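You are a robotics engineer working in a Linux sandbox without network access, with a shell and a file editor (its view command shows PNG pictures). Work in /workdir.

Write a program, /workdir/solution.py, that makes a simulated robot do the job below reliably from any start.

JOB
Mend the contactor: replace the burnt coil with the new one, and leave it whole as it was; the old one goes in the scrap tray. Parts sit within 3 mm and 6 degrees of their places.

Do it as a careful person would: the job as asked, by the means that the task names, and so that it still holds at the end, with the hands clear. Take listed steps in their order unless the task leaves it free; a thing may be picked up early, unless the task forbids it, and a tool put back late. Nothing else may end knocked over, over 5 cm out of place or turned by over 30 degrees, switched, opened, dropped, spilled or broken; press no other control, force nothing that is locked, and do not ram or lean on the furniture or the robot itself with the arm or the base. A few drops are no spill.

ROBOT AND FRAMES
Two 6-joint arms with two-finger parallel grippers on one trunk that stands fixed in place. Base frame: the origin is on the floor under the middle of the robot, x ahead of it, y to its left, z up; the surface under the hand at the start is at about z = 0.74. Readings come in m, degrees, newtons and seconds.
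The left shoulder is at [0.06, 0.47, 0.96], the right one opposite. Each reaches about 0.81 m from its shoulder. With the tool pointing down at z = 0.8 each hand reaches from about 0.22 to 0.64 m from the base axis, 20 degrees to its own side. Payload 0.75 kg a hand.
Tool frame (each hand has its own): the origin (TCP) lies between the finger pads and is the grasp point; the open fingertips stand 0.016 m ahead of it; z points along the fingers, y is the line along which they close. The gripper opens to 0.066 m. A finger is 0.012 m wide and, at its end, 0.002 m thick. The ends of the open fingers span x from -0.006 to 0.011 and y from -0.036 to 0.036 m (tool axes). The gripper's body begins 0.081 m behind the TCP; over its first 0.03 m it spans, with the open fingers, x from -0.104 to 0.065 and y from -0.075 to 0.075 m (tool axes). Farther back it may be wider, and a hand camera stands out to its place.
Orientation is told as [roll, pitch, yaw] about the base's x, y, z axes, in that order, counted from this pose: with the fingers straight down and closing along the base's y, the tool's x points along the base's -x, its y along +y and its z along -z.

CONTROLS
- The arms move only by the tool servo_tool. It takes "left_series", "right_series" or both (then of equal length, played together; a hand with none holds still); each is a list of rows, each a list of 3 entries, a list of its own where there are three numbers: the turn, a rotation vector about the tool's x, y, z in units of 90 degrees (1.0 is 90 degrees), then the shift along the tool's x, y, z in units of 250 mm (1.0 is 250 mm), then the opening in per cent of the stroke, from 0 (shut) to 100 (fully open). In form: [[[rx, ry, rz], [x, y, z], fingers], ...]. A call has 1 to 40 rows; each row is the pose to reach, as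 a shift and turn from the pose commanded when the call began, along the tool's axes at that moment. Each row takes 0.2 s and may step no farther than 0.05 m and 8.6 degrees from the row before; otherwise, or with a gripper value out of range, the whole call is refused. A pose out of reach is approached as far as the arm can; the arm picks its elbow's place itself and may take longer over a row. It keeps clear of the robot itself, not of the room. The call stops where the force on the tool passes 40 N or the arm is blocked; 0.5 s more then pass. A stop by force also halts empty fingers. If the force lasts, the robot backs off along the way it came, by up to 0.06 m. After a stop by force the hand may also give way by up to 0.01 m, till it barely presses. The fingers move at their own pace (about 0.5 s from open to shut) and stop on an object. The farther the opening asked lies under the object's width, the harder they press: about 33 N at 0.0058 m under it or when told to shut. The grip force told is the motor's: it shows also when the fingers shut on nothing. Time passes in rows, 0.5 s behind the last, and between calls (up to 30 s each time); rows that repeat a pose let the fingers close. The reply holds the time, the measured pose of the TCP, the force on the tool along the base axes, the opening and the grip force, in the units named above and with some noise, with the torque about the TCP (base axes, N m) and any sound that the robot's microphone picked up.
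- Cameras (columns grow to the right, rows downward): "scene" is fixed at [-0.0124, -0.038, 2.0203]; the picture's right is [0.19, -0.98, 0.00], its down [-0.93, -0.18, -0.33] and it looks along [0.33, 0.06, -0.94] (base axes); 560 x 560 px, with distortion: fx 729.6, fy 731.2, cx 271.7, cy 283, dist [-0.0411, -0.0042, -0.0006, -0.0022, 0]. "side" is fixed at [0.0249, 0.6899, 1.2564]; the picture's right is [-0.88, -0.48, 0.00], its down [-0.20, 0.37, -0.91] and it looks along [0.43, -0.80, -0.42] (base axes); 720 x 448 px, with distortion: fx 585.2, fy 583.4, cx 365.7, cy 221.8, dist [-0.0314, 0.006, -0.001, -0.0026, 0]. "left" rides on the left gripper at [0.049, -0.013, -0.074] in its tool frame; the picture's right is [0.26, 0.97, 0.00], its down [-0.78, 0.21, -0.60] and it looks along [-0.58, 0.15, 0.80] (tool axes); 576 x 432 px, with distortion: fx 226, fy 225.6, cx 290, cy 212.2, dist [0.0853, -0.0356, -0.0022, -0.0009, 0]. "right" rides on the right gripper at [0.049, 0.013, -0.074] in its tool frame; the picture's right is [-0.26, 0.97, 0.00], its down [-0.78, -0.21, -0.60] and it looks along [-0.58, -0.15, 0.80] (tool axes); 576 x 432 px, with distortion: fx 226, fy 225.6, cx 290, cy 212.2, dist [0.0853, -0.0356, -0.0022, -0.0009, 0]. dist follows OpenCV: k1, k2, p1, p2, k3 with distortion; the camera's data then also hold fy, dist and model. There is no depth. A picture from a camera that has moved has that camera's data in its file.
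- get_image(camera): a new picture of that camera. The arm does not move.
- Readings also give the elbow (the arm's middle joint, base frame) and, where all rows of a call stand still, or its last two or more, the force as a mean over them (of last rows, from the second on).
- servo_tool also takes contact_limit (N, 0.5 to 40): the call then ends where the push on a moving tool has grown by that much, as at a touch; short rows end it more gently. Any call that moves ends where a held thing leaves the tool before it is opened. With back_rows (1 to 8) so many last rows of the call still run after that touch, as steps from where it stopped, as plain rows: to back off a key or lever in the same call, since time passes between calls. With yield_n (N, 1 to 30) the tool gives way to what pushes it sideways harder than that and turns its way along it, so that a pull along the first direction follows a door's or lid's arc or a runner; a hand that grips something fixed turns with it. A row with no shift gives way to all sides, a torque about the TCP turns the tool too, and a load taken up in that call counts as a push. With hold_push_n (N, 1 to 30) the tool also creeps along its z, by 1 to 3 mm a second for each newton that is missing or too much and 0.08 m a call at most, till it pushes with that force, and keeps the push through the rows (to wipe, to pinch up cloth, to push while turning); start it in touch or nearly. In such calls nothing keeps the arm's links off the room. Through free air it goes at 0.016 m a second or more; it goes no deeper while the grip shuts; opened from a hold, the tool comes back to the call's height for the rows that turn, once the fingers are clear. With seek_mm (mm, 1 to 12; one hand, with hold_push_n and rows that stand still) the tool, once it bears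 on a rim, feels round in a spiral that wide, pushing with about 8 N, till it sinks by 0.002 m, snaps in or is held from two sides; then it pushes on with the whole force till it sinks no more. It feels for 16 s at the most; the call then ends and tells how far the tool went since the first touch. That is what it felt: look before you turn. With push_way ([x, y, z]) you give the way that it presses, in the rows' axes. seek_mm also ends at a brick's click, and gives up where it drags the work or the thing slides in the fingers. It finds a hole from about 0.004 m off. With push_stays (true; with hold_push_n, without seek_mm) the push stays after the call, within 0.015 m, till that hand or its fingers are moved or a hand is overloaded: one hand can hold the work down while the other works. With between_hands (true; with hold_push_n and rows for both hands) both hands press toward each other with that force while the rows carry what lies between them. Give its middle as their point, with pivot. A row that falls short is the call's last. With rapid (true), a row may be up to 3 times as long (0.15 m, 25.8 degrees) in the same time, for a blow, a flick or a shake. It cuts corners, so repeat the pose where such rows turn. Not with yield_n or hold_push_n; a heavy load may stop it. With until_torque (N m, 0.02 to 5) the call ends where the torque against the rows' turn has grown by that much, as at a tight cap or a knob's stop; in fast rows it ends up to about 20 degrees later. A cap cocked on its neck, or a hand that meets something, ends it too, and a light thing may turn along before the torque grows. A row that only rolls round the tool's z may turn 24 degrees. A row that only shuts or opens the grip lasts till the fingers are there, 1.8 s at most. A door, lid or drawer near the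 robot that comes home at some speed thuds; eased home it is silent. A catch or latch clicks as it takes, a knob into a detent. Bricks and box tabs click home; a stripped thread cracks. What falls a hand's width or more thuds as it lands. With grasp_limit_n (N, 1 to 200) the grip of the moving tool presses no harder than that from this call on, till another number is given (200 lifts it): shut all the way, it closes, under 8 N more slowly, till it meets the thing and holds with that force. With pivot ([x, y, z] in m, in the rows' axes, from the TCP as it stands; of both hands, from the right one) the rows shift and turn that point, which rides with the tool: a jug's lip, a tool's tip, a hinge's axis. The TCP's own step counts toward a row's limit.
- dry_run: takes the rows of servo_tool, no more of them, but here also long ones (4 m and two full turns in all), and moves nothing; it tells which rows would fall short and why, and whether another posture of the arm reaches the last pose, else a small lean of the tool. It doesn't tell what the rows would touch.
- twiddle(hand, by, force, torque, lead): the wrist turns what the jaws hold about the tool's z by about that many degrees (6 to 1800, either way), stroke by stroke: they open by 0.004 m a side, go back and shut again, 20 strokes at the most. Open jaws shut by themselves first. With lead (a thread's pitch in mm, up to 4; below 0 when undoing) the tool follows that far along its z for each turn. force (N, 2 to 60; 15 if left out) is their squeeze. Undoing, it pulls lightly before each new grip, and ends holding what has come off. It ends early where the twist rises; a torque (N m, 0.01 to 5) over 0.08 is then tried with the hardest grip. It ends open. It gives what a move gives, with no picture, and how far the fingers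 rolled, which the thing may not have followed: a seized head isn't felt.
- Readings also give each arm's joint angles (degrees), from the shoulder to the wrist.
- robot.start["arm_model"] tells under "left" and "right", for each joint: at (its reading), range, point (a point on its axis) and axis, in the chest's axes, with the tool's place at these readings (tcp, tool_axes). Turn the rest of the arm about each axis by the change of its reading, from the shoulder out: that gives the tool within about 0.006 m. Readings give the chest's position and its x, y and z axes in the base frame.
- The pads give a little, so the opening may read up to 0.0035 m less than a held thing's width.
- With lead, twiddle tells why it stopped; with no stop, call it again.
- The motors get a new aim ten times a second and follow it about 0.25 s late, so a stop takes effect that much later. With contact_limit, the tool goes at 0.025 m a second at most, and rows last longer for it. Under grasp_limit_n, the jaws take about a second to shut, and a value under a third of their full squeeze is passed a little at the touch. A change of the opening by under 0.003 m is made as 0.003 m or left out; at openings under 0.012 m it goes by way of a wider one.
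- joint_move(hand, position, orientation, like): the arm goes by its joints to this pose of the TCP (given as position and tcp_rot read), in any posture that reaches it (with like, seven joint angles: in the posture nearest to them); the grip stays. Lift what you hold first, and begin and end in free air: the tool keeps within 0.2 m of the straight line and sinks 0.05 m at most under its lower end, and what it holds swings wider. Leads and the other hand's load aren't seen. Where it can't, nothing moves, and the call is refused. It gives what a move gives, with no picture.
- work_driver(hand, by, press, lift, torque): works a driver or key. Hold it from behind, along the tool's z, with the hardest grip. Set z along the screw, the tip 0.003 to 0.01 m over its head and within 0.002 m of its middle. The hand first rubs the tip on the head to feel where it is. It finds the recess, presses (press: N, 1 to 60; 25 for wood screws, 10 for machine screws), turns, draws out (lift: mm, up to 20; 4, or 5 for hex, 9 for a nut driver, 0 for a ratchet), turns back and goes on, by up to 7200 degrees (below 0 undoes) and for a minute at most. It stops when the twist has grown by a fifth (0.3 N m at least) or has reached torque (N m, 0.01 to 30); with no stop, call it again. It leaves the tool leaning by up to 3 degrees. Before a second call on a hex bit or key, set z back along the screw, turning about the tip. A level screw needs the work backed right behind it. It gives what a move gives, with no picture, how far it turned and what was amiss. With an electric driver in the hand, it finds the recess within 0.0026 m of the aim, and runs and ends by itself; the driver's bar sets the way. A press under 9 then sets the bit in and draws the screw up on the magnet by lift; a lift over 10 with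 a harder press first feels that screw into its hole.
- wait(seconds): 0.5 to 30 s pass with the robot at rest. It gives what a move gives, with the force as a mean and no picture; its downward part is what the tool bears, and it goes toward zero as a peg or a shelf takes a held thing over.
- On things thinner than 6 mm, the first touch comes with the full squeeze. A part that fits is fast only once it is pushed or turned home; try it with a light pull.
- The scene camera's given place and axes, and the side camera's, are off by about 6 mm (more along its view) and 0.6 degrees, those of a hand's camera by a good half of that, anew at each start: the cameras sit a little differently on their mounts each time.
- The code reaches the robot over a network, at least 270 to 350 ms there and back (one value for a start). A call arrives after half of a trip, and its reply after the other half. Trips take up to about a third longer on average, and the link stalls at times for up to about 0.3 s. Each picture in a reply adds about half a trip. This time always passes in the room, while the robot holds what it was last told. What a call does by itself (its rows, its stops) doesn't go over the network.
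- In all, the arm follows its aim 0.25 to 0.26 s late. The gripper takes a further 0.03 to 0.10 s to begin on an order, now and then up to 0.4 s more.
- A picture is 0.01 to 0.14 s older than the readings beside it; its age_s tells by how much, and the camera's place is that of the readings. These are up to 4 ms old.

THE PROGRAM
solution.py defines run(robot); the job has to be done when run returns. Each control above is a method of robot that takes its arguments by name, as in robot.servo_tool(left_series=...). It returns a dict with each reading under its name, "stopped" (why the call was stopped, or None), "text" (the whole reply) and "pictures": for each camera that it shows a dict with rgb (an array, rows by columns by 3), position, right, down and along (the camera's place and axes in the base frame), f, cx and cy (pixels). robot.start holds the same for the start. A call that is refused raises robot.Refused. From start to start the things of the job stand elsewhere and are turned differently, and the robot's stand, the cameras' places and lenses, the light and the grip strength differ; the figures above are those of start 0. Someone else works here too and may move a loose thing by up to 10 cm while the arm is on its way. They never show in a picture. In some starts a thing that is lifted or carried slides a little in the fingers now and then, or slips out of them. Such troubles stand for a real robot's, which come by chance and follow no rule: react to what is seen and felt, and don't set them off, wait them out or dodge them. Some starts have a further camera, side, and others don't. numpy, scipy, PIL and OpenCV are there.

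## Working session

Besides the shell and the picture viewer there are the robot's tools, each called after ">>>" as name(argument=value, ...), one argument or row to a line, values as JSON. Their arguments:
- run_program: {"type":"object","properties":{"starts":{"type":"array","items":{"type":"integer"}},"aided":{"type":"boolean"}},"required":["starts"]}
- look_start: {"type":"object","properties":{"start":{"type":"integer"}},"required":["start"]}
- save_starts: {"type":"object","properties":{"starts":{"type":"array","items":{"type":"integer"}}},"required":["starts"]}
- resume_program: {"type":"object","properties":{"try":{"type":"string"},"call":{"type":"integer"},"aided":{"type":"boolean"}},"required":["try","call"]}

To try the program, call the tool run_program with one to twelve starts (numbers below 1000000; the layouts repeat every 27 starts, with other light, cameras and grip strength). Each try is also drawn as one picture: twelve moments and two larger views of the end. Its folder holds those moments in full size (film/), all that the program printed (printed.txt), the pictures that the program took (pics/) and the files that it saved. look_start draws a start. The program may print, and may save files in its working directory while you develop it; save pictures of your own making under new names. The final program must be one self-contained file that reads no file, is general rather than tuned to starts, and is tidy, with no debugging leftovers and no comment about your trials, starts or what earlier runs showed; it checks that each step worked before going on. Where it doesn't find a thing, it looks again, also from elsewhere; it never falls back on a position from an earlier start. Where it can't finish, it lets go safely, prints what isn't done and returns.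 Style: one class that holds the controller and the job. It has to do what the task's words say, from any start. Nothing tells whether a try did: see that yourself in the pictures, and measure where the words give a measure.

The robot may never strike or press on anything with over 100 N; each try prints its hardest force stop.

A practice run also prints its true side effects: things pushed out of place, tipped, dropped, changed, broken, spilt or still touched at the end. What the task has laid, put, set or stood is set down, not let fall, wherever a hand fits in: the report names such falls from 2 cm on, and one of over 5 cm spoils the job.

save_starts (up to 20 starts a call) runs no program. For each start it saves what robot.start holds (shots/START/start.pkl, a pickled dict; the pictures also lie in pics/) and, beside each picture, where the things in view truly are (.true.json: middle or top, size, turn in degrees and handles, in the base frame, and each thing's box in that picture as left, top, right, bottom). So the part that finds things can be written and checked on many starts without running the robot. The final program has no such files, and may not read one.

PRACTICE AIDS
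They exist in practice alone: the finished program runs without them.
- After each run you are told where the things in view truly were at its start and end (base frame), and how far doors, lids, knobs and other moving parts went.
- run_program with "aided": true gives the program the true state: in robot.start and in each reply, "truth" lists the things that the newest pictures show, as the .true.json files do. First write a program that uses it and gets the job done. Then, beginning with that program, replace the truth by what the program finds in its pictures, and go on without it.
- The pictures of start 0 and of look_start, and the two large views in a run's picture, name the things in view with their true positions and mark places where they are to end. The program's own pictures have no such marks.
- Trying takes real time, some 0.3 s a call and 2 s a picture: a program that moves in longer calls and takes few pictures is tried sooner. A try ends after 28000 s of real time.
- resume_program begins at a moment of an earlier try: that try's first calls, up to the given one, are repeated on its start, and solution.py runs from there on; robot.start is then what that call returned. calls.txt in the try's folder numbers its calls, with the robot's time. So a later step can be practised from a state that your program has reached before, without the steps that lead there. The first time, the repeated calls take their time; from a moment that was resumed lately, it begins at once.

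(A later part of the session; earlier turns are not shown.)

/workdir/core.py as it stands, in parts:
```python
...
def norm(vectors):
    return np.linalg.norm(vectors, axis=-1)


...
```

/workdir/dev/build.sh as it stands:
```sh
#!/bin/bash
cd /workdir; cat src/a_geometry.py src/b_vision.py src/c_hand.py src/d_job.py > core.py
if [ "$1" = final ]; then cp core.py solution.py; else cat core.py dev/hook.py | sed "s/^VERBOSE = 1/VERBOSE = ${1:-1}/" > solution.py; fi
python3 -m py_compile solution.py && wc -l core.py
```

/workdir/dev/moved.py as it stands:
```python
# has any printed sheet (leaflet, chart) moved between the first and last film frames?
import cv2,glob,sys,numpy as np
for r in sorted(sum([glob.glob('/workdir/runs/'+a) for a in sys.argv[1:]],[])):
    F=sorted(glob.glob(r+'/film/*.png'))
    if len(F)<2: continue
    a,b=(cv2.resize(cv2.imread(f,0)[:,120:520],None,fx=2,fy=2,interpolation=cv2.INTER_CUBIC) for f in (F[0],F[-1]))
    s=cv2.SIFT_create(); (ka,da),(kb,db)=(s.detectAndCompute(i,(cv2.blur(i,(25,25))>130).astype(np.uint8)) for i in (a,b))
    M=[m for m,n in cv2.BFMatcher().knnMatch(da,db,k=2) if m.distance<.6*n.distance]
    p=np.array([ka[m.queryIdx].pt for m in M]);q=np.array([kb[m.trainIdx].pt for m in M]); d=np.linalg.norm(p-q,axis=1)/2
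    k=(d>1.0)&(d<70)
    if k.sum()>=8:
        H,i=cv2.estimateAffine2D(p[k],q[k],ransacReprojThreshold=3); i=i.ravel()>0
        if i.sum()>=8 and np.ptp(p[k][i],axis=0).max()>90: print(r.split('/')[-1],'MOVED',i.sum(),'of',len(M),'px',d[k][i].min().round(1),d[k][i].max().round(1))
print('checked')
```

```bash
cd /workdir; dev/build.sh 2; cp -r src src_v051; grep -v '^     mv\|^   fit\|mount' runs/050_start165/log.txt | head -30 | cut -c1-220
```

```text
1568 core.py
  t=194 p0 SEARCH new coil 0.34/187 [267.54 -86.97] up=[0. 0. 1.]; 0.35/188 [268.05 -86.59] up=[0. 0. 1.];
  t=201 p1 PERCH new coil [332.04  -4.11 768.  ] 0.00
  t=215 p2 SEARCH new coil 0.68/236 [255.06 -79.  ] up=[-1.  0.  0.]; 0.68/236 [255.03 -78.98] up=[-1.  0.  0.]; 0.72/205 [255.06 -79.  ] up=[1. 0. 0.];
  t=231 p3 SEARCH new coil 0.64/245 [255.47 -79.2 ] up=[-1.  0.  0.]; 0.64/245 [255.47 -79.18] up=[-1.  0.  0.]; 0.63/245 [255.45 -79.16] up=[-1.  0.  0.];
t=231 call 8 p4 PLAN new coil->seat right via=aside up=[-1.  0.  0.]>[ 0. -1.  0.] from [270.99 -80.19 777.86] lean -40 span 0.510 roll 24 to [ 346.14 -125.79  777.89] lean 50 span 0.326 roll 173
  t=264 descend touch=False e=[0.3  1.35 0.97] F=[2.6, 2.5, 4.4]
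  t=267 grip 30.2 F=[-1.6, -2.5, 6.4] skew=[ 0.18 -0.75  0.18] off=[-13.24   2.35   0.21] bias=[-0.24  0.01  0.03 -0.46  1.92 -2.52]
  UNSEEN grip
  t=281 descend touch=True e=[ 2.27  2.28 27.61] F=[-2.6, -6.3, 10.6]
t=286 call 33 p8 PLAN new coil->seat right via=aside up=[ 0. -1. -0.]>[ 0. -1.  0.] from [ 363.47 -118.07  780.29] lean -10 span 0.494 roll -27 to [ 241.59 -200.    780.29] lean -10 span 0.346 roll 44
  t=305 descend touch=False e=[-0.34 -1.31 -1.39] F=[-6.1, -8.1, 4.4]
  t=309 grip 47.5 F=[-9.7, -11.0, 3.5] skew=[-0.28 -0.67  0.05] off=[-15.04   3.19   1.14] bias=[-0.24  0.01  0.03 -0.46  1.92 -2.52]
  t=320 descend touch=True e=[ 0.87  2.16 23.74] F=[-2.1, -1.8, 18.0]
t=325 call 58 p12 PLAN new coil->seat right via=seat up=[-0. -1.  0.]>[0. 0. 1.] from [ 247.99 -197.99  777.5 ] lean 45 span 0.428 roll -154 to [332.01 -18.6  774.96] lean -45 span 0.415 roll 60
Trouble: the new coil does not lie as was thought.
t=341 call 64 p13 PLAN new coil->seat right via=aside up=[ 0.  1. -0.]>[0. 1. 0.] from [ 243.54 -194.34  780.29] lean -10 span 0.352 roll 43 to [ 300.   -118.41  780.29] lean -10 span 0.455 roll -28
  t=360 descend touch=False e=[-0.05 -0.2  -0.34] F=[-2.2, -2.9, 4.5]
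  t=361 grip 47.5 F=[-4.9, -6.1, 5.3] skew=[-0.36 -0.15  0.2 ] off=[-13.21   2.48   0.95] bias=[-0.24  0.01  0.03 -0.46  1.92 -2.52]
  t=373 descend touch=True e=[-0.09  0.22 22.85] F=[-2.9, -4.7, 13.6]
t=378 call 87 p17 PLAN new coil->seat left via=aside up=[-0.  1. -0.]>[0. 0. 1.] from [ 300.2  -113.06  777.5 ] lean 45 span 0.505 roll 78 to [274.5  140.   762.96] lean -45 span 0.488 roll -31
  t=402 descend touch=False e=[-0.75 -0.79  1.31] F=[-0.9, 1.4, 5.2]
  t=405 grip 47.5 F=[-8.7, 11.9, 6.5] skew=[-0.14 -0.48 -0.07] off=[-6.61  7.38  2.04] bias=[-0.46 -0.11 -0.05 -1.8   1.2   0.43]
  t=412 p19 grip moved [0.44 0.1  4.16] [ 0.06 -0.98  0.1 ]
  t=418 descend touch=True e=[ 0.91 -0.42 27.82] F=[-10.0, 8.5, 14.7]
t=424 call 113 p21 PLAN new coil->seat left via=seat up=[-0.  0.  1.]>[0. 0. 1.] from [265.87 139.69 769.29] lean -10 span 0.409 roll -48 to [332.06   1.48 781.29] lean -10 span 0.512 roll -145
  t=438 descend touch=False e=[0.49 0.44 0.79] F=[-1.5, 2.6, 4.4]
  t=440 grip 47.3 F=[-0.4, 2.8, 6.6] skew=[-0.43  0.01 -0.07] off=[-6.61  7.38  1.32] bias=[-0.46 -0.11 -0.05 -1.8   1.2   0.43]
  t=458 p26 entered [-0.96  1.46 34.04] [-0.68  0.72 -0.23]
  t=471 descend touch=True e=[ 1.18 -0.61  9.9 ] F=[-5.3, 7.5, 13.6]
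  t=471 sunk True [ 0.59 -0.45  1.88] [ 0.29  1.02 -0.27]
```

>>> run_program(
  starts=[180,187,188,189,190,191,192,193,194,195,196,197],
)

```text
start 180: the program ran to its end; ended at 402 s after 262 calls; force stops 0; side effects: none; picture: runs/051_start180/film.png
truly, at the start (base frame, m): new coil middle [0.321, 0.001, 0.755], turned -28.0 degrees; arc cover middle [0.5, 0.145, 0.809], turned -90.0 degrees; burnt coil middle [0.5, 0.145, 0.767], turned -90.0 degrees; scrap tray top [0.505, -0.07, 0.744], turned -90.0 degrees; scrap tray middle [0.505, -0.07, 0.755], turned -90.0 degrees; brown plug middle [0.385, -0.271, 0.746], turned -90.0 degrees; green plug middle [0.345, -0.283, 0.746], turned -90.0 degrees; blue plug middle [0.425, -0.271, 0.746], turned -90.0 degrees; grey plug middle [0.305, -0.295, 0.746], turned -90.0 degrees; black plug middle [0.465, -0.283, 0.746], turned -90.0 degrees
truly, at the end (base frame, m): new coil middle [0.5, 0.145, 0.767], turned -90.0 degrees; arc cover middle [0.5, 0.145, 0.809], turned -90.0 degrees; burnt coil middle [0.505, -0.068, 0.759], turned -45.0 degrees; scrap tray top [0.505, -0.069, 0.744], turned -90.0 degrees; grey plug middle [0.305, -0.295, 0.746], turned -90.0 degrees; green plug middle [0.345, -0.283, 0.746], turned -90.0 degrees; brown plug middle [0.385, -0.271, 0.746], turned -90.0 degrees; blue plug middle [0.425, -0.271, 0.746], turned -90.0 degrees; black plug middle [0.465, -0.283, 0.746], turned -90.0 degrees
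  t=393 call 258 HEARD snap STOP None F=[-5.3, 5.5, 18.6] w=0.0
END t 401.7 calls 262 pics 48 cpu 65

start 187: the program ran to its end; ended at 613 s after 339 calls; force stops 0; side effects: none; picture: runs/051_start187/film.png
truly, at the start (base frame, m): new coil middle [0.528, -0.039, 0.755], turned 29.0 degrees; arc cover middle [0.5, 0.145, 0.809], turned -90.0 degrees; burnt coil middle [0.5, 0.145, 0.767], turned -90.0 degrees; scrap tray top [0.356, -0.087, 0.744], turned -142.0 degrees; scrap tray middle [0.356, -0.087, 0.755], turned -142.0 degrees; green plug middle [0.345, -0.283, 0.746], turned -90.0 degrees; grey plug middle [0.305, -0.295, 0.746], turned -90.0 degrees; brown plug middle [0.385, -0.271, 0.746], turned -90.0 degrees; leaflet middle [0.708, 0.123, 0.873], turned -99.0 degrees; blue plug middle [0.425, -0.271, 0.746], turned -90.0 degrees; black plug middle [0.465, -0.283, 0.746], turned -90.0 degrees
truly, at the end (base frame, m): new coil middle [0.501, 0.144, 0.767], turned -90.0 degrees; arc cover middle [0.5, 0.145, 0.809], turned -90.0 degrees; burnt coil middle [0.354, -0.086, 0.759], turned -52.0 degrees; scrap tray top [0.356, -0.087, 0.744], turned -142.0 degrees; grey plug middle [0.305, -0.295, 0.746], turned -90.0 degrees; green plug middle [0.345, -0.283, 0.746], turned -90.0 degrees; brown plug middle [0.385, -0.271, 0.746], turned -90.0 degrees; blue plug middle [0.425, -0.271, 0.746], turned -90.0 degrees; black plug middle [0.465, -0.283, 0.746], turned -90.0 degrees; scrap tray middle [0.356, -0.087, 0.755], turned -142.0 degrees
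Trouble: the burnt coil left the fingers.
Trouble: the burnt coil left the fingers.
Trouble: the armature left the fingers.
  t=604 call 335 HEARD snap STOP None F=[-12.5, 9.0, 19.7] w=0.0
END t 612.5 calls 339 pics 61 cpu 120

start 188: the program ran to its end; ended at 405 s after 253 calls; force stops 0; side effects: none; picture: runs/051_start188/film.png
truly, at the start (base frame, m): new coil middle [0.316, -0.001, 0.755], turned -69.0 degrees; arc cover middle [0.45, 0.095, 0.809], turned -90.0 degrees; burnt coil middle [0.45, 0.095, 0.767], turned -90.0 degrees; scrap tray top [0.455, -0.12, 0.744], turned -90.0 degrees; scrap tray middle [0.455, -0.12, 0.755], turned -90.0 degrees; brown plug middle [0.335, -0.321, 0.746], turned -90.0 degrees; blue plug middle [0.375, -0.321, 0.746], turned -90.0 degrees; green plug middle [0.295, -0.333, 0.746], turned -90.0 degrees; black plug middle [0.415, -0.333, 0.746], turned -90.0 degrees; grey plug middle [0.255, -0.345, 0.746], turned -90.0 degrees; leaflet middle [0.689, 0.028, 0.873], turned -90.0 degrees
truly, at the end (base frame, m): new coil middle [0.451, 0.094, 0.767], turned -90.0 degrees; arc cover middle [0.45, 0.095, 0.809], turned -90.0 degrees; burnt coil middle [0.455, -0.119, 0.759], turned -45.0 degrees; scrap tray top [0.455, -0.12, 0.744], turned -90.0 degrees; green plug middle [0.295, -0.333, 0.746], turned -90.0 degrees; brown plug middle [0.335, -0.321, 0.746], turned -90.0 degrees; grey plug middle [0.255, -0.345, 0.746], turned -90.0 degrees; blue plug middle [0.375, -0.321, 0.746], turned -90.0 degrees; black plug middle [0.415, -0.333, 0.746], turned -90.0 degrees; scrap tray middle [0.455, -0.12, 0.755], turned -90.0 degrees; wiring chart middle [0.749, -0.42, 0.873], turned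 -90.0 degrees
  t=396 call 249 HEARD snap STOP None F=[4.5, -4.4, 23.4] w=0.0
END t 404.7 calls 253 pics 46 cpu 55

start 189: the program ran to its end; ended at 444 s after 282 calls; force stops 0; side effects: none; picture: runs/051_start189/film.png
truly, at the start (base frame, m): new coil middle [0.405, -0.106, 0.755], turned -133.0 degrees; arc cover middle [0.45, 0.095, 0.809], turned -90.0 degrees; burnt coil middle [0.45, 0.095, 0.767], turned -90.0 degrees; scrap tray top [0.329, 0.059, 0.744], turned 97.0 degrees; scrap tray middle [0.329, 0.059, 0.755], turned 97.0 degrees; brown plug middle [0.335, -0.321, 0.746], turned -90.0 degrees; blue plug middle [0.375, -0.321, 0.746], turned -90.0 degrees; green plug middle [0.295, -0.333, 0.746], turned -90.0 degrees; black plug middle [0.415, -0.333, 0.746], turned -90.0 degrees; grey plug middle [0.255, -0.345, 0.746], turned -90.0 degrees; leaflet middle [0.699, 0.05, 0.873], turned -98.0 degrees
truly, at the end (base frame, m): new coil middle [0.45, 0.095, 0.767], turned -90.0 degrees; arc cover middle [0.45, 0.095, 0.809], turned -90.0 degrees; burnt coil middle [0.328, 0.059, 0.759], turned -53.0 degrees; scrap tray top [0.329, 0.059, 0.744], turned 97.0 degrees; green plug middle [0.295, -0.333, 0.746], turned -90.0 degrees; grey plug middle [0.255, -0.345, 0.746], turned -90.0 degrees; brown plug middle [0.335, -0.321, 0.746], turned -90.0 degrees; blue plug middle [0.375, -0.321, 0.746], turned -90.0 degrees; black plug middle [0.415, -0.333, 0.746], turned -90.0 degrees; wiring chart middle [0.749, -0.42, 0.873], turned -90.0 degrees
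Trouble: the armature left the fingers.
  t=435 call 278 HEARD snap STOP None F=[-8.7, 8.2, 21.6] w=0.0
END t 444.2 calls 282 pics 53 cpu 68

start 190: the program ran to its end; ended at 435 s after 276 calls; force stops 0; side effects: none; picture: runs/051_start190/film.png
truly, at the start (base frame, m): new coil middle [0.4, -0.048, 0.755], turned 18.0 degrees; arc cover middle [0.5, 0.195, 0.809], turned -90.0 degrees; burnt coil middle [0.5, 0.195, 0.767], turned -90.0 degrees; scrap tray top [0.505, -0.02, 0.744], turned -90.0 degrees; scrap tray middle [0.505, -0.02, 0.755], turned -90.0 degrees; brown plug middle [0.385, -0.221, 0.746], turned -90.0 degrees; green plug middle [0.345, -0.233, 0.746], turned -90.0 degrees; blue plug middle [0.425, -0.221, 0.746], turned -90.0 degrees; grey plug middle [0.305, -0.245, 0.746], turned -90.0 degrees; black plug middle [0.465, -0.233, 0.746], turned -90.0 degrees
truly, at the end (base frame, m): new coil middle [0.501, 0.194, 0.767], turned -90.0 degrees; arc cover middle [0.5, 0.195, 0.809], turned -90.0 degrees; burnt coil middle [0.504, -0.019, 0.759], turned -135.0 degrees; scrap tray top [0.505, -0.02, 0.744], turned -90.0 degrees; grey plug middle [0.305, -0.245, 0.746], turned -90.0 degrees; green plug middle [0.345, -0.233, 0.746], turned -90.0 degrees; brown plug middle [0.385, -0.221, 0.746], turned -90.0 degrees; blue plug middle [0.425, -0.221, 0.746], turned -90.0 degrees; black plug middle [0.465, -0.233, 0.746], turned -90.0 degrees
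  t=426 call 272 HEARD snap STOP None F=[-7.6, 3.1, 18.4] w=0.0
END t 434.8 calls 276 pics 49 cpu 64

start 191: the program ran to its end; ended at 516 s after 312 calls; force stops 0; side effects: none; picture: runs/051_start191/film.png
truly, at the start (base frame, m): new coil middle [0.34, 0.041, 0.755], turned -177.0 degrees; arc cover middle [0.45, 0.095, 0.809], turned -90.0 degrees; burnt coil middle [0.45, 0.095, 0.767], turned -90.0 degrees; scrap tray top [0.412, -0.08, 0.744], turned -176.0 degrees; scrap tray middle [0.412, -0.08, 0.755], turned -176.0 degrees; brown plug middle [0.335, -0.321, 0.746], turned -90.0 degrees; blue plug middle [0.375, -0.321, 0.746], turned -90.0 degrees; green plug middle [0.295, -0.333, 0.746], turned -90.0 degrees; black plug middle [0.415, -0.333, 0.746], turned -90.0 degrees; leaflet middle [0.636, 0.079, 0.873], turned -82.0 degrees; grey plug middle [0.255, -0.345, 0.746], turned -90.0 degrees
truly, at the end (base frame, m): new coil middle [0.45, 0.094, 0.767], turned -90.0 degrees; arc cover middle [0.45, 0.095, 0.809], turned -90.0 degrees; burnt coil middle [0.411, -0.081, 0.759], turned -41.0 degrees; scrap tray top [0.412, -0.08, 0.744], turned -176.0 degrees; green plug middle [0.295, -0.333, 0.746], turned -90.0 degrees; grey plug middle [0.255, -0.345, 0.746], turned -90.0 degrees; brown plug middle [0.335, -0.321, 0.746], turned -90.0 degrees; blue plug middle [0.375, -0.321, 0.746], turned -90.0 degrees; black plug middle [0.415, -0.333, 0.746], turned -90.0 degrees; wiring chart middle [0.749, -0.42, 0.873], turned -90.0 degrees
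Trouble: the burnt coil is not where it was expected.
  t=506 call 308 HEARD snap STOP None F=[6.7, -5.2, 22.3] w=0.0
END t 515.4 calls 312 pics 58 cpu 83

start 192: the program ran to its end; ended at 380 s after 228 calls; force stops 0; side effects: none; picture: runs/051_start192/film.png
truly, at the start (base frame, m): new coil middle [0.299, -0.109, 0.755], turned -146.0 degrees; arc cover middle [0.35, -0.005, 0.809], turned -90.0 degrees; burnt coil middle [0.35, -0.005, 0.767], turned -90.0 degrees; scrap tray top [0.355, -0.22, 0.744], turned -90.0 degrees; scrap tray middle [0.355, -0.22, 0.755], turned -90.0 degrees; leaflet middle [0.572, -0.047, 0.873], turned -79.0 degrees; blue plug middle [0.275, -0.421, 0.746], turned -90.0 degrees; black plug middle [0.315, -0.433, 0.746], turned -90.0 degrees; brown plug middle [0.235, -0.421, 0.746], turned -90.0 degrees; green plug middle [0.195, -0.433, 0.746], turned -90.0 degrees
truly, at the end (base frame, m): new coil middle [0.35, -0.005, 0.767], turned -90.0 degrees; arc cover middle [0.35, -0.005, 0.809], turned -90.0 degrees; burnt coil middle [0.374, -0.22, 0.759], turned -134.0 degrees; scrap tray top [0.356, -0.219, 0.744], turned -90.0 degrees; black plug middle [0.315, -0.433, 0.746], turned -90.0 degrees; blue plug middle [0.275, -0.421, 0.746], turned -90.0 degrees; brown plug middle [0.235, -0.421, 0.746], turned -90.0 degrees; green plug middle [0.195, -0.433, 0.746], turned -90.0 degrees; grey plug middle [0.155, -0.445, 0.746], turned -90.0 degrees; scrap tray middle [0.356, -0.219, 0.755], turned -90.0 degrees; wiring chart middle [0.649, -0.52, 0.873], turned -90.0 degrees
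  t=370 call 224 HEARD snap STOP None F=[2.4, -3.2, 23.2] w=0.0
END t 379.7 calls 228 pics 41 cpu 51

start 193: the program ran to its end; ended at 497 s after 297 calls; force stops 0; side effects: none; picture: runs/051_start193/film.png
truly, at the start (base frame, m): new coil middle [0.329, 0.031, 0.755], turned 119.0 degrees; arc cover middle [0.45, 0.095, 0.809], turned -90.0 degrees; burnt coil middle [0.45, 0.095, 0.767], turned -90.0 degrees; scrap tray top [0.455, -0.12, 0.744], turned -90.0 degrees; scrap tray middle [0.455, -0.12, 0.755], turned -90.0 degrees; brown plug middle [0.335, -0.321, 0.746], turned -90.0 degrees; blue plug middle [0.375, -0.321, 0.746], turned -90.0 degrees; green plug middle [0.295, -0.333, 0.746], turned -90.0 degrees; black plug middle [0.415, -0.333, 0.746], turned -90.0 degrees; grey plug middle [0.255, -0.345, 0.746], turned -90.0 degrees; leaflet middle [0.654, 0.085, 0.873], turned -92.0 degrees
truly, at the end (base frame, m): new coil middle [0.451, 0.095, 0.767], turned -90.0 degrees; arc cover middle [0.45, 0.095, 0.809], turned -90.0 degrees; burnt coil middle [0.456, -0.119, 0.759], turned -135.0 degrees; scrap tray top [0.455, -0.12, 0.744], turned -90.0 degrees; green plug middle [0.295, -0.333, 0.746], turned -90.0 degrees; grey plug middle [0.255, -0.345, 0.746], turned -90.0 degrees; brown plug middle [0.335, -0.321, 0.746], turned -90.0 degrees; blue plug middle [0.375, -0.321, 0.746], turned -90.0 degrees; black plug middle [0.415, -0.333, 0.746], turned -90.0 degrees; scrap tray middle [0.455, -0.12, 0.755], turned -90.0 degrees; wiring chart middle [0.749, -0.42, 0.873], turned -90.0 degrees
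Trouble: the armature left the fingers.
  t=488 call 293 HEARD snap STOP None F=[-6.8, 8.6, 22.6] w=0.0
END t 497.1 calls 297 pics 54 cpu 70

start 194: the program ran to its end; ended at 460 s after 274 calls; force stops 0; side effects: none; picture: runs/051_start194/film.png
truly, at the start (base frame, m): new coil middle [0.353, 0.118, 0.755], turned -172.0 degrees; arc cover middle [0.45, 0.045, 0.809], turned -90.0 degrees; burnt coil middle [0.45, 0.045, 0.767], turned -90.0 degrees; scrap tray top [0.455, -0.17, 0.744], turned -90.0 degrees; scrap tray middle [0.455, -0.17, 0.755], turned -90.0 degrees; blue plug middle [0.375, -0.371, 0.746], turned -90.0 degrees; brown plug middle [0.335, -0.371, 0.746], turned -90.0 degrees; black plug middle [0.415, -0.383, 0.746], turned -90.0 degrees; green plug middle [0.295, -0.383, 0.746], turned -90.0 degrees; grey plug middle [0.255, -0.395, 0.746], turned -90.0 degrees; leaflet middle [0.695, 0.024, 0.873], turned -76.0 degrees
truly, at the end (base frame, m): new coil middle [0.45, 0.045, 0.767], turned -89.0 degrees; arc cover middle [0.45, 0.045, 0.809], turned -90.0 degrees; burnt coil middle [0.451, -0.169, 0.759], turned 105.0 degrees; scrap tray top [0.455, -0.17, 0.744], turned -90.0 degrees; green plug middle [0.295, -0.383, 0.746], turned -90.0 degrees; brown plug middle [0.335, -0.371, 0.746], turned -90.0 degrees; blue plug middle [0.375, -0.371, 0.746], turned -90.0 degrees; grey plug middle [0.255, -0.395, 0.746], turned -90.0 degrees; black plug middle [0.415, -0.383, 0.746], turned -90.0 degrees; scrap tray middle [0.455, -0.17, 0.755], turned -90.0 degrees; wiring chart middle [0.749, -0.47, 0.873], turned -90.0 degrees
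Trouble: the burnt coil is not where it was expected.
  t=451 call 270 HEARD snap STOP None F=[4.3, -2.2, 25.9] w=0.0
END t 460.2 calls 274 pics 50 cpu 76

start 195: the program ran to its end; ended at 459 s after 281 calls; force stops 0; side effects: none; picture: runs/051_start195/film.png
truly, at the start (base frame, m): new coil middle [0.476, 0.073, 0.755], turned 66.0 degrees; arc cover middle [0.35, 0.045, 0.809], turned -90.0 degrees; burnt coil middle [0.35, 0.045, 0.767], turned -90.0 degrees; scrap tray top [0.355, -0.17, 0.744], turned -90.0 degrees; scrap tray middle [0.355, -0.17, 0.755], turned -90.0 degrees; blue plug middle [0.275, -0.371, 0.746], turned -90.0 degrees; brown plug middle [0.235, -0.371, 0.746], turned -90.0 degrees; black plug middle [0.315, -0.383, 0.746], turned -90.0 degrees; green plug middle [0.195, -0.383, 0.746], turned -90.0 degrees
truly, at the end (base frame, m): new coil middle [0.351, 0.044, 0.767], turned -90.0 degrees; arc cover middle [0.35, 0.045, 0.809], turned -90.0 degrees; burnt coil middle [0.356, -0.171, 0.759], turned -105.0 degrees; scrap tray top [0.355, -0.17, 0.744], turned -90.0 degrees; black plug middle [0.315, -0.383, 0.746], turned -90.0 degrees; blue plug middle [0.275, -0.371, 0.746], turned -90.0 degrees; brown plug middle [0.235, -0.371, 0.746], turned -90.0 degrees; green plug middle [0.195, -0.383, 0.746], turned -90.0 degrees; grey plug middle [0.155, -0.395, 0.746], turned -90.0 degrees; wiring chart middle [0.649, -0.47, 0.873], turned -90.0 degrees; scrap tray middle [0.355, -0.17, 0.755], turned -90.0 degrees
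Trouble: the carrier left the fingers.
  t=450 call 277 HEARD snap STOP None F=[4.5, -5.5, 23.2] w=0.0
END t 459.0 calls 281 pics 53 cpu 63

start 196: the program ran to its end; ended at 636 s after 356 calls; force stops 0; side effects: none; picture: runs/051_start196/film.png
truly, at the start (base frame, m): new coil middle [0.491, 0.188, 0.755], turned 89.0 degrees; arc cover middle [0.4, 0.145, 0.809], turned -90.0 degrees; burnt coil middle [0.4, 0.145, 0.767], turned -90.0 degrees; scrap tray top [0.405, -0.07, 0.744], turned -90.0 degrees; scrap tray middle [0.405, -0.07, 0.755], turned -90.0 degrees; brown plug middle [0.285, -0.271, 0.746], turned -90.0 degrees; blue plug middle [0.325, -0.271, 0.746], turned -90.0 degrees; green plug middle [0.245, -0.283, 0.746], turned -90.0 degrees; black plug middle [0.365, -0.283, 0.746], turned -90.0 degrees; grey plug middle [0.205, -0.295, 0.746], turned -90.0 degrees; leaflet middle [0.676, 0.123, 0.873], turned -103.0 degrees
truly, at the end (base frame, m): new coil middle [0.4, 0.145, 0.767], turned -90.0 degrees; arc cover middle [0.4, 0.145, 0.809], turned -90.0 degrees; burnt coil middle [0.404, -0.07, 0.759], turned -135.0 degrees; scrap tray top [0.405, -0.07, 0.744], turned -90.0 degrees; black plug middle [0.365, -0.283, 0.746], turned -90.0 degrees; blue plug middle [0.325, -0.271, 0.746], turned -90.0 degrees; brown plug middle [0.285, -0.271, 0.746], turned -90.0 degrees; green plug middle [0.245, -0.283, 0.746], turned -90.0 degrees; grey plug middle [0.205, -0.295, 0.746], turned -90.0 degrees; wiring chart middle [0.699, -0.37, 0.873], turned -90.0 degrees
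Trouble: the burnt coil left the fingers.
Trouble: the carrier left the fingers.
  t=627 call 352 HEARD snap STOP None F=[-1.5, 4.0, 24.6] w=0.0
END t 635.9 calls 356 pics 64 cpu 93

start 197: the program ran to its end; ended at 440 s after 266 calls; force stops 0; side effects: none; picture: runs/051_start197/film.png
truly, at the start (base frame, m): new coil middle [0.314, -0.069, 0.755], turned 100.0 degrees; arc cover middle [0.4, 0.045, 0.809], turned -90.0 degrees; burnt coil middle [0.4, 0.045, 0.767], turned -90.0 degrees; scrap tray top [0.405, -0.17, 0.744], turned -90.0 degrees; scrap tray middle [0.405, -0.17, 0.755], turned -90.0 degrees; blue plug middle [0.325, -0.371, 0.746], turned -90.0 degrees; black plug middle [0.365, -0.383, 0.746], turned -90.0 degrees; brown plug middle [0.285, -0.371, 0.746], turned -90.0 degrees; green plug middle [0.245, -0.383, 0.746], turned -90.0 degrees; grey plug middle [0.205, -0.395, 0.746], turned -90.0 degrees; leaflet middle [0.717, 0.089, 0.873], turned -89.0 degrees
truly, at the end (base frame, m): new coil middle [0.401, 0.044, 0.767], turned -90.0 degrees; arc cover middle [0.4, 0.045, 0.809], turned -90.0 degrees; burnt coil middle [0.403, -0.168, 0.759], turned -180.0 degrees; scrap tray top [0.405, -0.17, 0.744], turned -90.0 degrees; black plug middle [0.365, -0.383, 0.746], turned -90.0 degrees; blue plug middle [0.325, -0.371, 0.746], turned -90.0 degrees; brown plug middle [0.285, -0.371, 0.746], turned -90.0 degrees; green plug middle [0.245, -0.383, 0.746], turned -90.0 degrees; grey plug middle [0.205, -0.395, 0.746], turned -90.0 degrees; scrap tray middle [0.405, -0.17, 0.755], turned -90.0 degrees; wiring chart middle [0.699, -0.47, 0.873], turned -90.0 degrees
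Trouble: the new coil is not where it was expected.
  t=430 call 262 HEARD snap STOP None F=[-8.3, 9.5, 23.3] w=0.0
END t 439.7 calls 266 pics 48 cpu 73
```

```bash
cd /workdir; python3 dev/moved.py '051*' '050*'; for s in 191 194 197; do echo == $s; grep -v '^     mv\|mount' runs/051_start$s/log.txt | grep -B8 -A22 'not where' | grep -v '^   fit.*n=1[0-9][0-9] ' | cut -c1-210; done
```

```text
050_start165 MOVED 37 of 159 px 1.1 4.2
checked
== 191
   fit p15 ['burnt coil'] s=0.50 n=310 u=1.2 d=[ 0.   -0.08  0.09] r=[-0.  0. -0.]
   fit p15 ['burnt coil'] s=0.71 n=315 u=0.9 d=[-0.06 -0.97 -0.  ] r=[-0.18 -0.25 -0.15]
   fit p15 ['burnt coil'] s=0.70 n=315 u=0.6 d=[-0.07 -1.03 -0.02] r=[-0.23 -0.32 -0.14]
  t=146 descend touch=True e=[ 0.12 -1.5  26.46] F=[-7.1, 15.0, 10.8]
   fit p16 ['burnt coil'] s=0.90 n=321 u=0.5 d=[ 0.82 -1.62 -0.64] r=[ 0.28 -0.15  0.54]
t=152 call 94 p17 PLAN burnt coil->tray right via=tray up=[0. 0. 1.]>[0. 0. 1.] from [279.8  -41.64 770.15] lean 5 span 0.486 roll -109 to [411.2  -67.26 774.15] lean 5 span 0.517 roll -1
   fit p17 ['burnt coil'] s=0.76 n=297 u=1.2 d=[-9.05 -6.68 -1.62] r=[-0.71  0.27 -3.21]
   fit p18 ['burnt coil'] s=0.03 n=303 u=1.7 d=[-7.38  0.78  1.5 ] r=[ 0.02  0.22 -0.12]
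Trouble: the burnt coil is not where it was expected.
   fit p19 ['burnt coil'] s=0.29 n=72 u=0.3 d=[ 1.82 -1.32  0.  ] r=[0.   0.   0.13]
  t=187 p19 SEARCH burnt coil 0.87/184 [279.99  59.4 ] up=[0. 0. 1.]; 0.87/184 [280.   59.4] up=[0. 0. 1.];
   fit p20 ['base'] s=0.74 n=526 u=0.5 d=[ 2.36 -0.82 -1.76] r=[-0.9   0.07  0.2 ]
   fit p20 ['burnt coil'] s=0.89 n=344 u=1.9 d=[ -3.76 -13.29   0.18] r=[0.21 0.08 5.08]
   fit p20 ['burnt coil'] s=0.89 n=343 u=0.2 d=[0.   0.01 0.01] r=[0.06 0.01 0.04]
   fit p20 ['burnt coil'] s=0.89 n=344 u=1.8 d=[-9.75 10.23  0.08] r=[0.29 0.1  5.12]
   fit p20 ['burnt coil'] s=0.89 n=341 u=0.2 d=[-0.    0.02  0.03] r=[0.05 0.01 0.03]
  t=194 p20 SEARCH burnt coil 0.89/343 [278.99  58.45] up=[0. 0. 1.]; 0.89/341 [279.    58.44] up=[0. 0. 1.]; 0.58/187 [187.3   82.71] up=[1. 0. 0.];
t=194 call 107 p21 PLAN burnt coil->tray left via=aside up=[0. 0. 1.]>[0. 0. 1.] from [285.95  57.24 768.74] lean -15 span 0.504 roll -41 to [281.83 -33.17 768.74] lean -15 span 0.511 roll -129
   fit p21 ['burnt coil'] s=0.88 n=284 u=0.3 d=[-0.11 -0.27  0.14] r=[ 0.34 -0.46  0.18]
   fit p22 ['burnt coil'] s=0.76 n=290 u=0.2 d=[ 0.39 -0.28  0.14] r=[ 0.08  0.04 -0.19]
  t=222 descend touch=False e=[-0.74  0.95  0.43] F=[-2.4, 3.7, 4.9]
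  t=225 grip 45.3 F=[0.1, 1.8, 6.9] skew=[ 0.24  0.29 -0.09] off=[-10.16   3.44  -2.89] bias=[-0.66  0.03 -0.06  3.92 -1.13  0.59]
   fit p23 ['burnt coil'] s=0.89 n=253 u=1.0 d=[-0.06 -0.07 -0.03] r=[ 0.   -0.01 -0.01]
   fit p23 ['burnt coil'] s=0.90 n=253 u=0.3 d=[-0.13 -0.11 -0.22] r=[ 0.01 -0.14  0.03]
== 194
  t=132 grip 47.4 F=[4.4, -2.3, 5.8] skew=[-0.17 -0.14 -0.16] off=[ 1.51 11.62  2.54] bias=[ 0.67 -0.15 -0.12 -3.94  0.79  0.8 ]
   fit p15 ['burnt coil'] s=0.38 n=300 u=1.2 d=[-0.03 -0.08  0.07] r=[-0.   -0.   -0.01]
   fit p15 ['burnt coil'] s=0.67 n=301 u=0.7 d=[-0.11 -0.23  0.76] r=[-0.04  0.26 -0.15]
   fit p15 ['burnt coil'] s=0.68 n=301 u=0.4 d=[-0.08 -0.2   0.82] r=[-0.05  0.44 -0.21]
  t=144 descend touch=True e=[-0.71 -0.   23.48] F=[-7.9, 14.0, 10.6]
   fit p16 ['burnt coil'] s=0.88 n=319 u=0.4 d=[-0.16  0.24 -0.85] r=[ 0.18 -0.77 -0.6 ]
t=149 call 95 p17 PLAN burnt coil->tray right via=tray up=[0. 0. 1.]>[0. 0. 1.] from [279.29  39.43 770.16] lean 10 span 0.528 roll -45 to [ 452.15 -164.06  774.16] lean 10 span 0.463 roll 10
   fit p17 ['burnt coil'] s=0.04 n=243 u=2.4 d=[-27.15   7.62   2.5 ] r=[ 0.05  1.98 -1.03]
Trouble: the burnt coil is not where it was expected.
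  t=180 p18 SEARCH burnt coil 0.89/152 [344.19  55.83] up=[0. 0. 1.]; 0.19/128 [178.39  -9.69] up=[0. 0. 1.]; 0.22/158 [177.15  15.76] up=[0. 0. 1.];
   fit p19 ['base'] s=0.74 n=563 u=0.5 d=[0.4  0.42 0.84] r=[0.04 0.64 0.04]
   fit p19 ['burnt coil'] s=0.90 n=310 u=1.4 d=[-10.95   8.78  -0.12] r=[ 0.01 -0.06 -0.75]
   fit p19 ['burnt coil'] s=0.91 n=310 u=0.1 d=[0.   0.   0.01] r=[-0.01 -0.02 -0.03]
   fit p19 ['burnt coil'] s=0.90 n=310 u=2.4 d=[  4.11 -21.55  -0.02] r=[-0.11 -0.09 -0.75]
   fit p19 ['burnt coil'] s=0.91 n=310 u=0.1 d=[-0.   -0.02 -0.03] r=[ 0.01 -0.02 -0.01]
   fit p19 ['burnt coil'] s=0.54 n=317 u=2.9 d=[ 21.63 -16.11   0.13] r=[-0.16 -0.2  -0.76]
   fit p19 ['burnt coil'] s=0.91 n=310 u=0.9 d=[ 1.08 -4.08 -0.05] r=[-0.   -0.01 -0.02]
  t=187 p19 SEARCH burnt coil 0.91/310 [342.35  55.44] up=[0. 0. 1.]; 0.91/310 [342.36  55.42] up=[0. 0. 1.]; 0.91/310 [342.33  55.47] up=[0. 0. 1.];
t=187 call 107 p20 PLAN burnt coil->tray right via=tray up=[0. 0. 1.]>[0. 0. 1.] from [343.67  50.26 769.37] lean 25 span 0.534 roll -66 to [ 447.56 -165.1   773.37] lean 25 span 0.417 roll 54
   fit p20 ['burnt coil'] s=0.83 n=271 u=0.8 d=[4.66 7.88 1.56] r=[ 0.33  0.24 -0.44]
   fit p21 ['burnt coil'] s=0.78 n=340 u=0.5 d=[ 0.18 -0.6   0.36] r=[0.18 0.32 0.5 ]
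  t=224 descend touch=False e=[0.42 0.57 0.69] F=[-2.5, -4.7, 5.4]
  t=225 grip 45.4 F=[-7.9, -11.4, 5.0] skew=[-0.52 -0.55 -0.  ] off=[-4.99  0.69 -1.74] bias=[0. 0. 0. 0. 0. 0.]
   fit p22 ['burnt coil'] s=0.09 n=294 u=0.1 d=[ 0.01 -0.    0.  ] r=[-0. -0.  0.]
== 197
   fit p15 ['burnt coil'] s=0.60 n=262 u=0.7 d=[-0.04 -0.03 -0.05] r=[-0.01  0.01  0.01]
   fit p15 ['burnt coil'] s=0.65 n=258 u=1.1 d=[ 1.16 -0.06 -0.38] r=[-0.2   0.48  0.02]
   fit p15 ['burnt coil'] s=0.66 n=264 u=0.2 d=[-0.38 -0.06 -0.08] r=[-0.11 -0.15  0.09]
   fit p15 ['tray'] s=0.69 n=379 u=0.4 d=[-1.53 -2.39  0.33] r=[-0.58  0.16 -0.61]
  t=160 descend touch=True e=[ 1.82  1.33 22.94] F=[-3.2, -2.2, 15.3]
   fit p16 ['burnt coil'] s=0.79 n=358 u=0.5 d=[ 0.26  1.87 -0.1 ] r=[ 0.09 -0.25  0.31]
t=165 call 100 p17 PLAN new coil->seat right via=aside up=[0. 0. 1.]>[0. 0. 1.] from [316.48 -83.87 770.  ] lean -0 span 0.464 roll 49 to [277.59 -19.35 770.  ] lean -0 span 0.500 roll -98
   fit p17 ['new coil'] s=0.05 n=327 u=1.7 d=[-5.57 13.4  -0.73] r=[1.16 0.61 1.8 ]
Trouble: the new coil is not where it was expected.
  t=184 p18 SEARCH new coil 0.88/145 [305.69 -24.51] up=[0. 0. 1.]; 0.88/145 [305.66 -24.5 ] up=[0. 0. 1.]; 0.88/145 [305.68 -24.49] up=[0. 0. 1.];
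   fit p19 ['base'] s=0.78 n=509 u=0.9 d=[ 2.02 -0.34 -4.63] r=[0.15 0.48 0.51]
   fit p19 ['new coil'] s=0.88 n=335 u=3.1 d=[19.24 13.56  1.72] r=[ 0.02 -0.05 -6.26]
   fit p19 ['new coil'] s=0.89 n=336 u=0.5 d=[-0.02 -0.12  0.33] r=[-0.02  0.01 -0.25]
   fit p19 ['new coil'] s=0.89 n=335 u=2.9 d=[ 2.12 21.1   1.76] r=[ 0.03  0.05 -6.31]
   fit p19 ['new coil'] s=0.89 n=336 u=0.5 d=[-0.03 -0.1   0.34] r=[-0.02  0.   -0.08]
   fit p19 ['new coil'] s=0.89 n=297 u=2.7 d=[  6.79 -18.09   1.49] r=[-0.03  0.19 -6.06]
   fit p19 ['new coil'] s=0.89 n=335 u=0.6 d=[-0.19 -0.1   0.39] r=[-0.02 -0.01 -0.34]
  t=191 p19 SEARCH new coil 0.89/336 [303.85 -25.64] up=[0. 0. 1.]; 0.89/336 [303.85 -25.59] up=[0. 0. 1.]; 0.89/335 [303.88 -25.53] up=[0. 0. 1.];
t=191 call 110 p20 PLAN new coil->seat left via=seat up=[0. 0. 1.]>[0. 0. 1.] from [302.94 -27.97 770.  ] lean 0 span 0.554 roll 50 to [401.4   33.49 782.  ] lean 0 span 0.555 roll -140
   fit p20 ['new coil'] s=0.82 n=292 u=0.7 d=[2.68 2.08 2.  ] r=[ 0.66 -0.19  0.78]
   fit p21 ['new coil'] s=0.81 n=333 u=0.2 d=[-0.18 -0.35 -0.29] r=[-0.12 -0.03 -0.12]
  t=226 descend touch=False e=[-0.07  0.91  0.01] F=[-6.7, 11.7, 4.4]
  t=233 grip 47.2 F=[-10.2, 19.3, 3.0] skew=[-0.52  0.15  0.03] off=[  0.98 -13.83  -0.46] bias=[-0.89 -0.01 -0.07  2.37 -0.45 -0.62]
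   fit p22 ['new coil'] s=0.73 n=295 u=1.2 d=[ 0.09  0.06 -0.04] r=[ 0.01 -0.01 -0.02]
```

```bash
cd /workdir; python3 dev/moved.py '049_start165' '047_start165' '051_start192'; ls runs/050_start165/film; cat > /tmp/mv2.py <<'EOF'
import cv2,glob,sys,numpy as np
F=sorted(glob.glob('/workdir/runs/'+sys.argv[1]+'/film/*.png'))
s=cv2.SIFT_create()
def feat(f):
    i=cv2.resize(cv2.imread(f,0)[:,120:520],None,fx=2,fy=2,interpolation=cv2.INTER_CUBIC)
    return s.detectAndCompute(i,(cv2.blur(i,(25,25))>130).astype(np.uint8))
ka,da=feat(F[0])
for f in F[1:]:
    kb,db=feat(f)
    M=[m for m,n in cv2.BFMatcher().knnMatch(da,db,k=2) if m.distance<.6*n.distance]
    p=np.array([ka[m.queryIdx].pt for m in M]);q=np.array([kb[m.trainIdx].pt for m in M]); d=np.linalg.norm(p-q,axis=1)/2
    k=(d>1.0)&(d<20); print(f.split('/')[-1],len(M),k.sum(),np.median(d[k]).round(1) if k.any() else '')
EOF
python3 /tmp/mv2.py 050_start165; grep -v '^     mv\|^   fit\|mount' runs/050_start165/log.txt | tail -n +30 | cut -c1-220
```

```text
checked
00_0s.png
01_35s.png
02_61s.png
03_96s.png
04_121s.png
05_151s.png
06_188s.png
07_252s.png
08_314s.png
09_436s.png
10_537s.png
11_636s.png
01_35s.png 85 4 12.5
02_61s.png 94 8 1.6
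03_96s.png 72 8 1.9
04_121s.png 61 4 1.7
05_151s.png 92 8 2.1
06_188s.png 67 3 2.2
07_252s.png 46 3 2.3
08_314s.png 83 3 2.1
09_436s.png 77 39 2.4
10_537s.png 68 40 2.8
11_636s.png 159 41 2.9
  t=471 sunk True [ 0.59 -0.45  1.88] [ 0.29  1.02 -0.27]
  t=476 SEATED? new coil [ 0.07 -0.47  0.18] [0.02 0.   0.04]
t=476 call 150 p28 PLAN armature->seat right via=seat up=[0. 0. 1.]>[0. 0. 1.] from [421.79 -99.92 764.16] lean 10 span 0.493 roll -51 to [332.04  -4.77 810.26] lean 10 span 0.511 roll -34
  t=500 descend touch=False e=[-0.02 -0.05 -0.46] F=[-4.6, -5.4, 4.9]
  t=501 grip 19.5 F=[0.6, -0.1, 7.3] skew=[-0.13  0.    0.18] off=[-13.41   4.98   3.26] bias=[-0.24  0.01  0.03 -0.46  1.92 -2.52]
  t=513 p32 entered [-0.95 -0.37  7.7 ] [-0.76  0.69  0.04]
  t=517 descend touch=True e=[0.23 0.65 8.29] F=[-5.9, -9.2, 14.2]
  t=517 sunk True [0.03 0.35 0.28] [-0.72  0.46  0.3 ]
  t=523 SEATED? armature [0.04 0.28 0.05] [ 0.   -0.    0.03]
t=523 call 181 p34 PLAN carrier->seat right via=seat up=[ 0. -0.  1.]>[0. 0. 1.] from [ 440.15 -239.77  764.16] lean 10 span 0.427 roll -71 to [332.04  -4.77 817.16] lean 10 span 0.512 roll -35
  t=536 descend touch=False e=[-0.46 -0.35 -1.07] F=[-3.2, -3.1, 6.2]
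  t=538 grip 31.2 F=[1.4, 0.3, 4.9] skew=[0.38 0.32 0.09] off=[-10.02   5.09   2.86] bias=[-0.23  0.06  0.02 -0.48  1.85 -2.52]
  t=555 p39 entered [-0.66 -1.83  4.42] [-0.82  0.44  0.41]
  t=558 descend touch=True e=[0.33 1.94 8.42] F=[-11.2, -17.1, 11.2]
  t=558 sunk True [0.27 1.87 0.43] [-0.16  0.13 -0.02]
  t=563 SEATED? carrier [0.33 2.1  0.15] [-0.01  0.    0.11]
t=563 call 211 p41 PLAN cover->seat left via=seat up=[-0.  0.  1.]>[0. 0. 1.] from [340.23 181.8  770.16] lean 10 span 0.378 roll 57 to [332.1   18.56 822.16] lean 10 span 0.501 roll 36
  t=584 descend touch=False e=[ 0.23  0.04 -0.29] F=[-4.9, 5.9, 5.1]
  t=586 grip 55.0 F=[-8.9, 7.7, 2.2] skew=[-0.29 -0.49  0.14] off=[-6.14  7.77  1.2 ] bias=[-0.59 -0.16 -0.08 -1.63  1.28  0.37]
  t=604 p46 entered [-0.22  0.32  3.02] [ 0.04 -0.18 -0.18]
  t=606 descend touch=True e=[ 0.25 -0.22 10.74] F=[-5.1, 7.6, 13.3]
  t=606 sunk True [ 0.37 -0.26  2.77] [-0.08 -0.15  0.11]
  t=612 SEATED? cover [ 0.22 -0.27  0.86] [ 0.01 -0.01  0.12]
  t=615 grip 0.0 F=[5.0, -8.2, -4.6] skew=[-0.41  0.    0.05] off=[-7.28  8.78  3.24] bias=[-0.41 -0.19 -0.06 -1.88  1.18  0.6 ]
  t=627 call 248 HEARD snap STOP None F=[0.7, 0.5, 24.4] w=0.0
END t 636.0 calls 252 pics 48 cpu 88
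```

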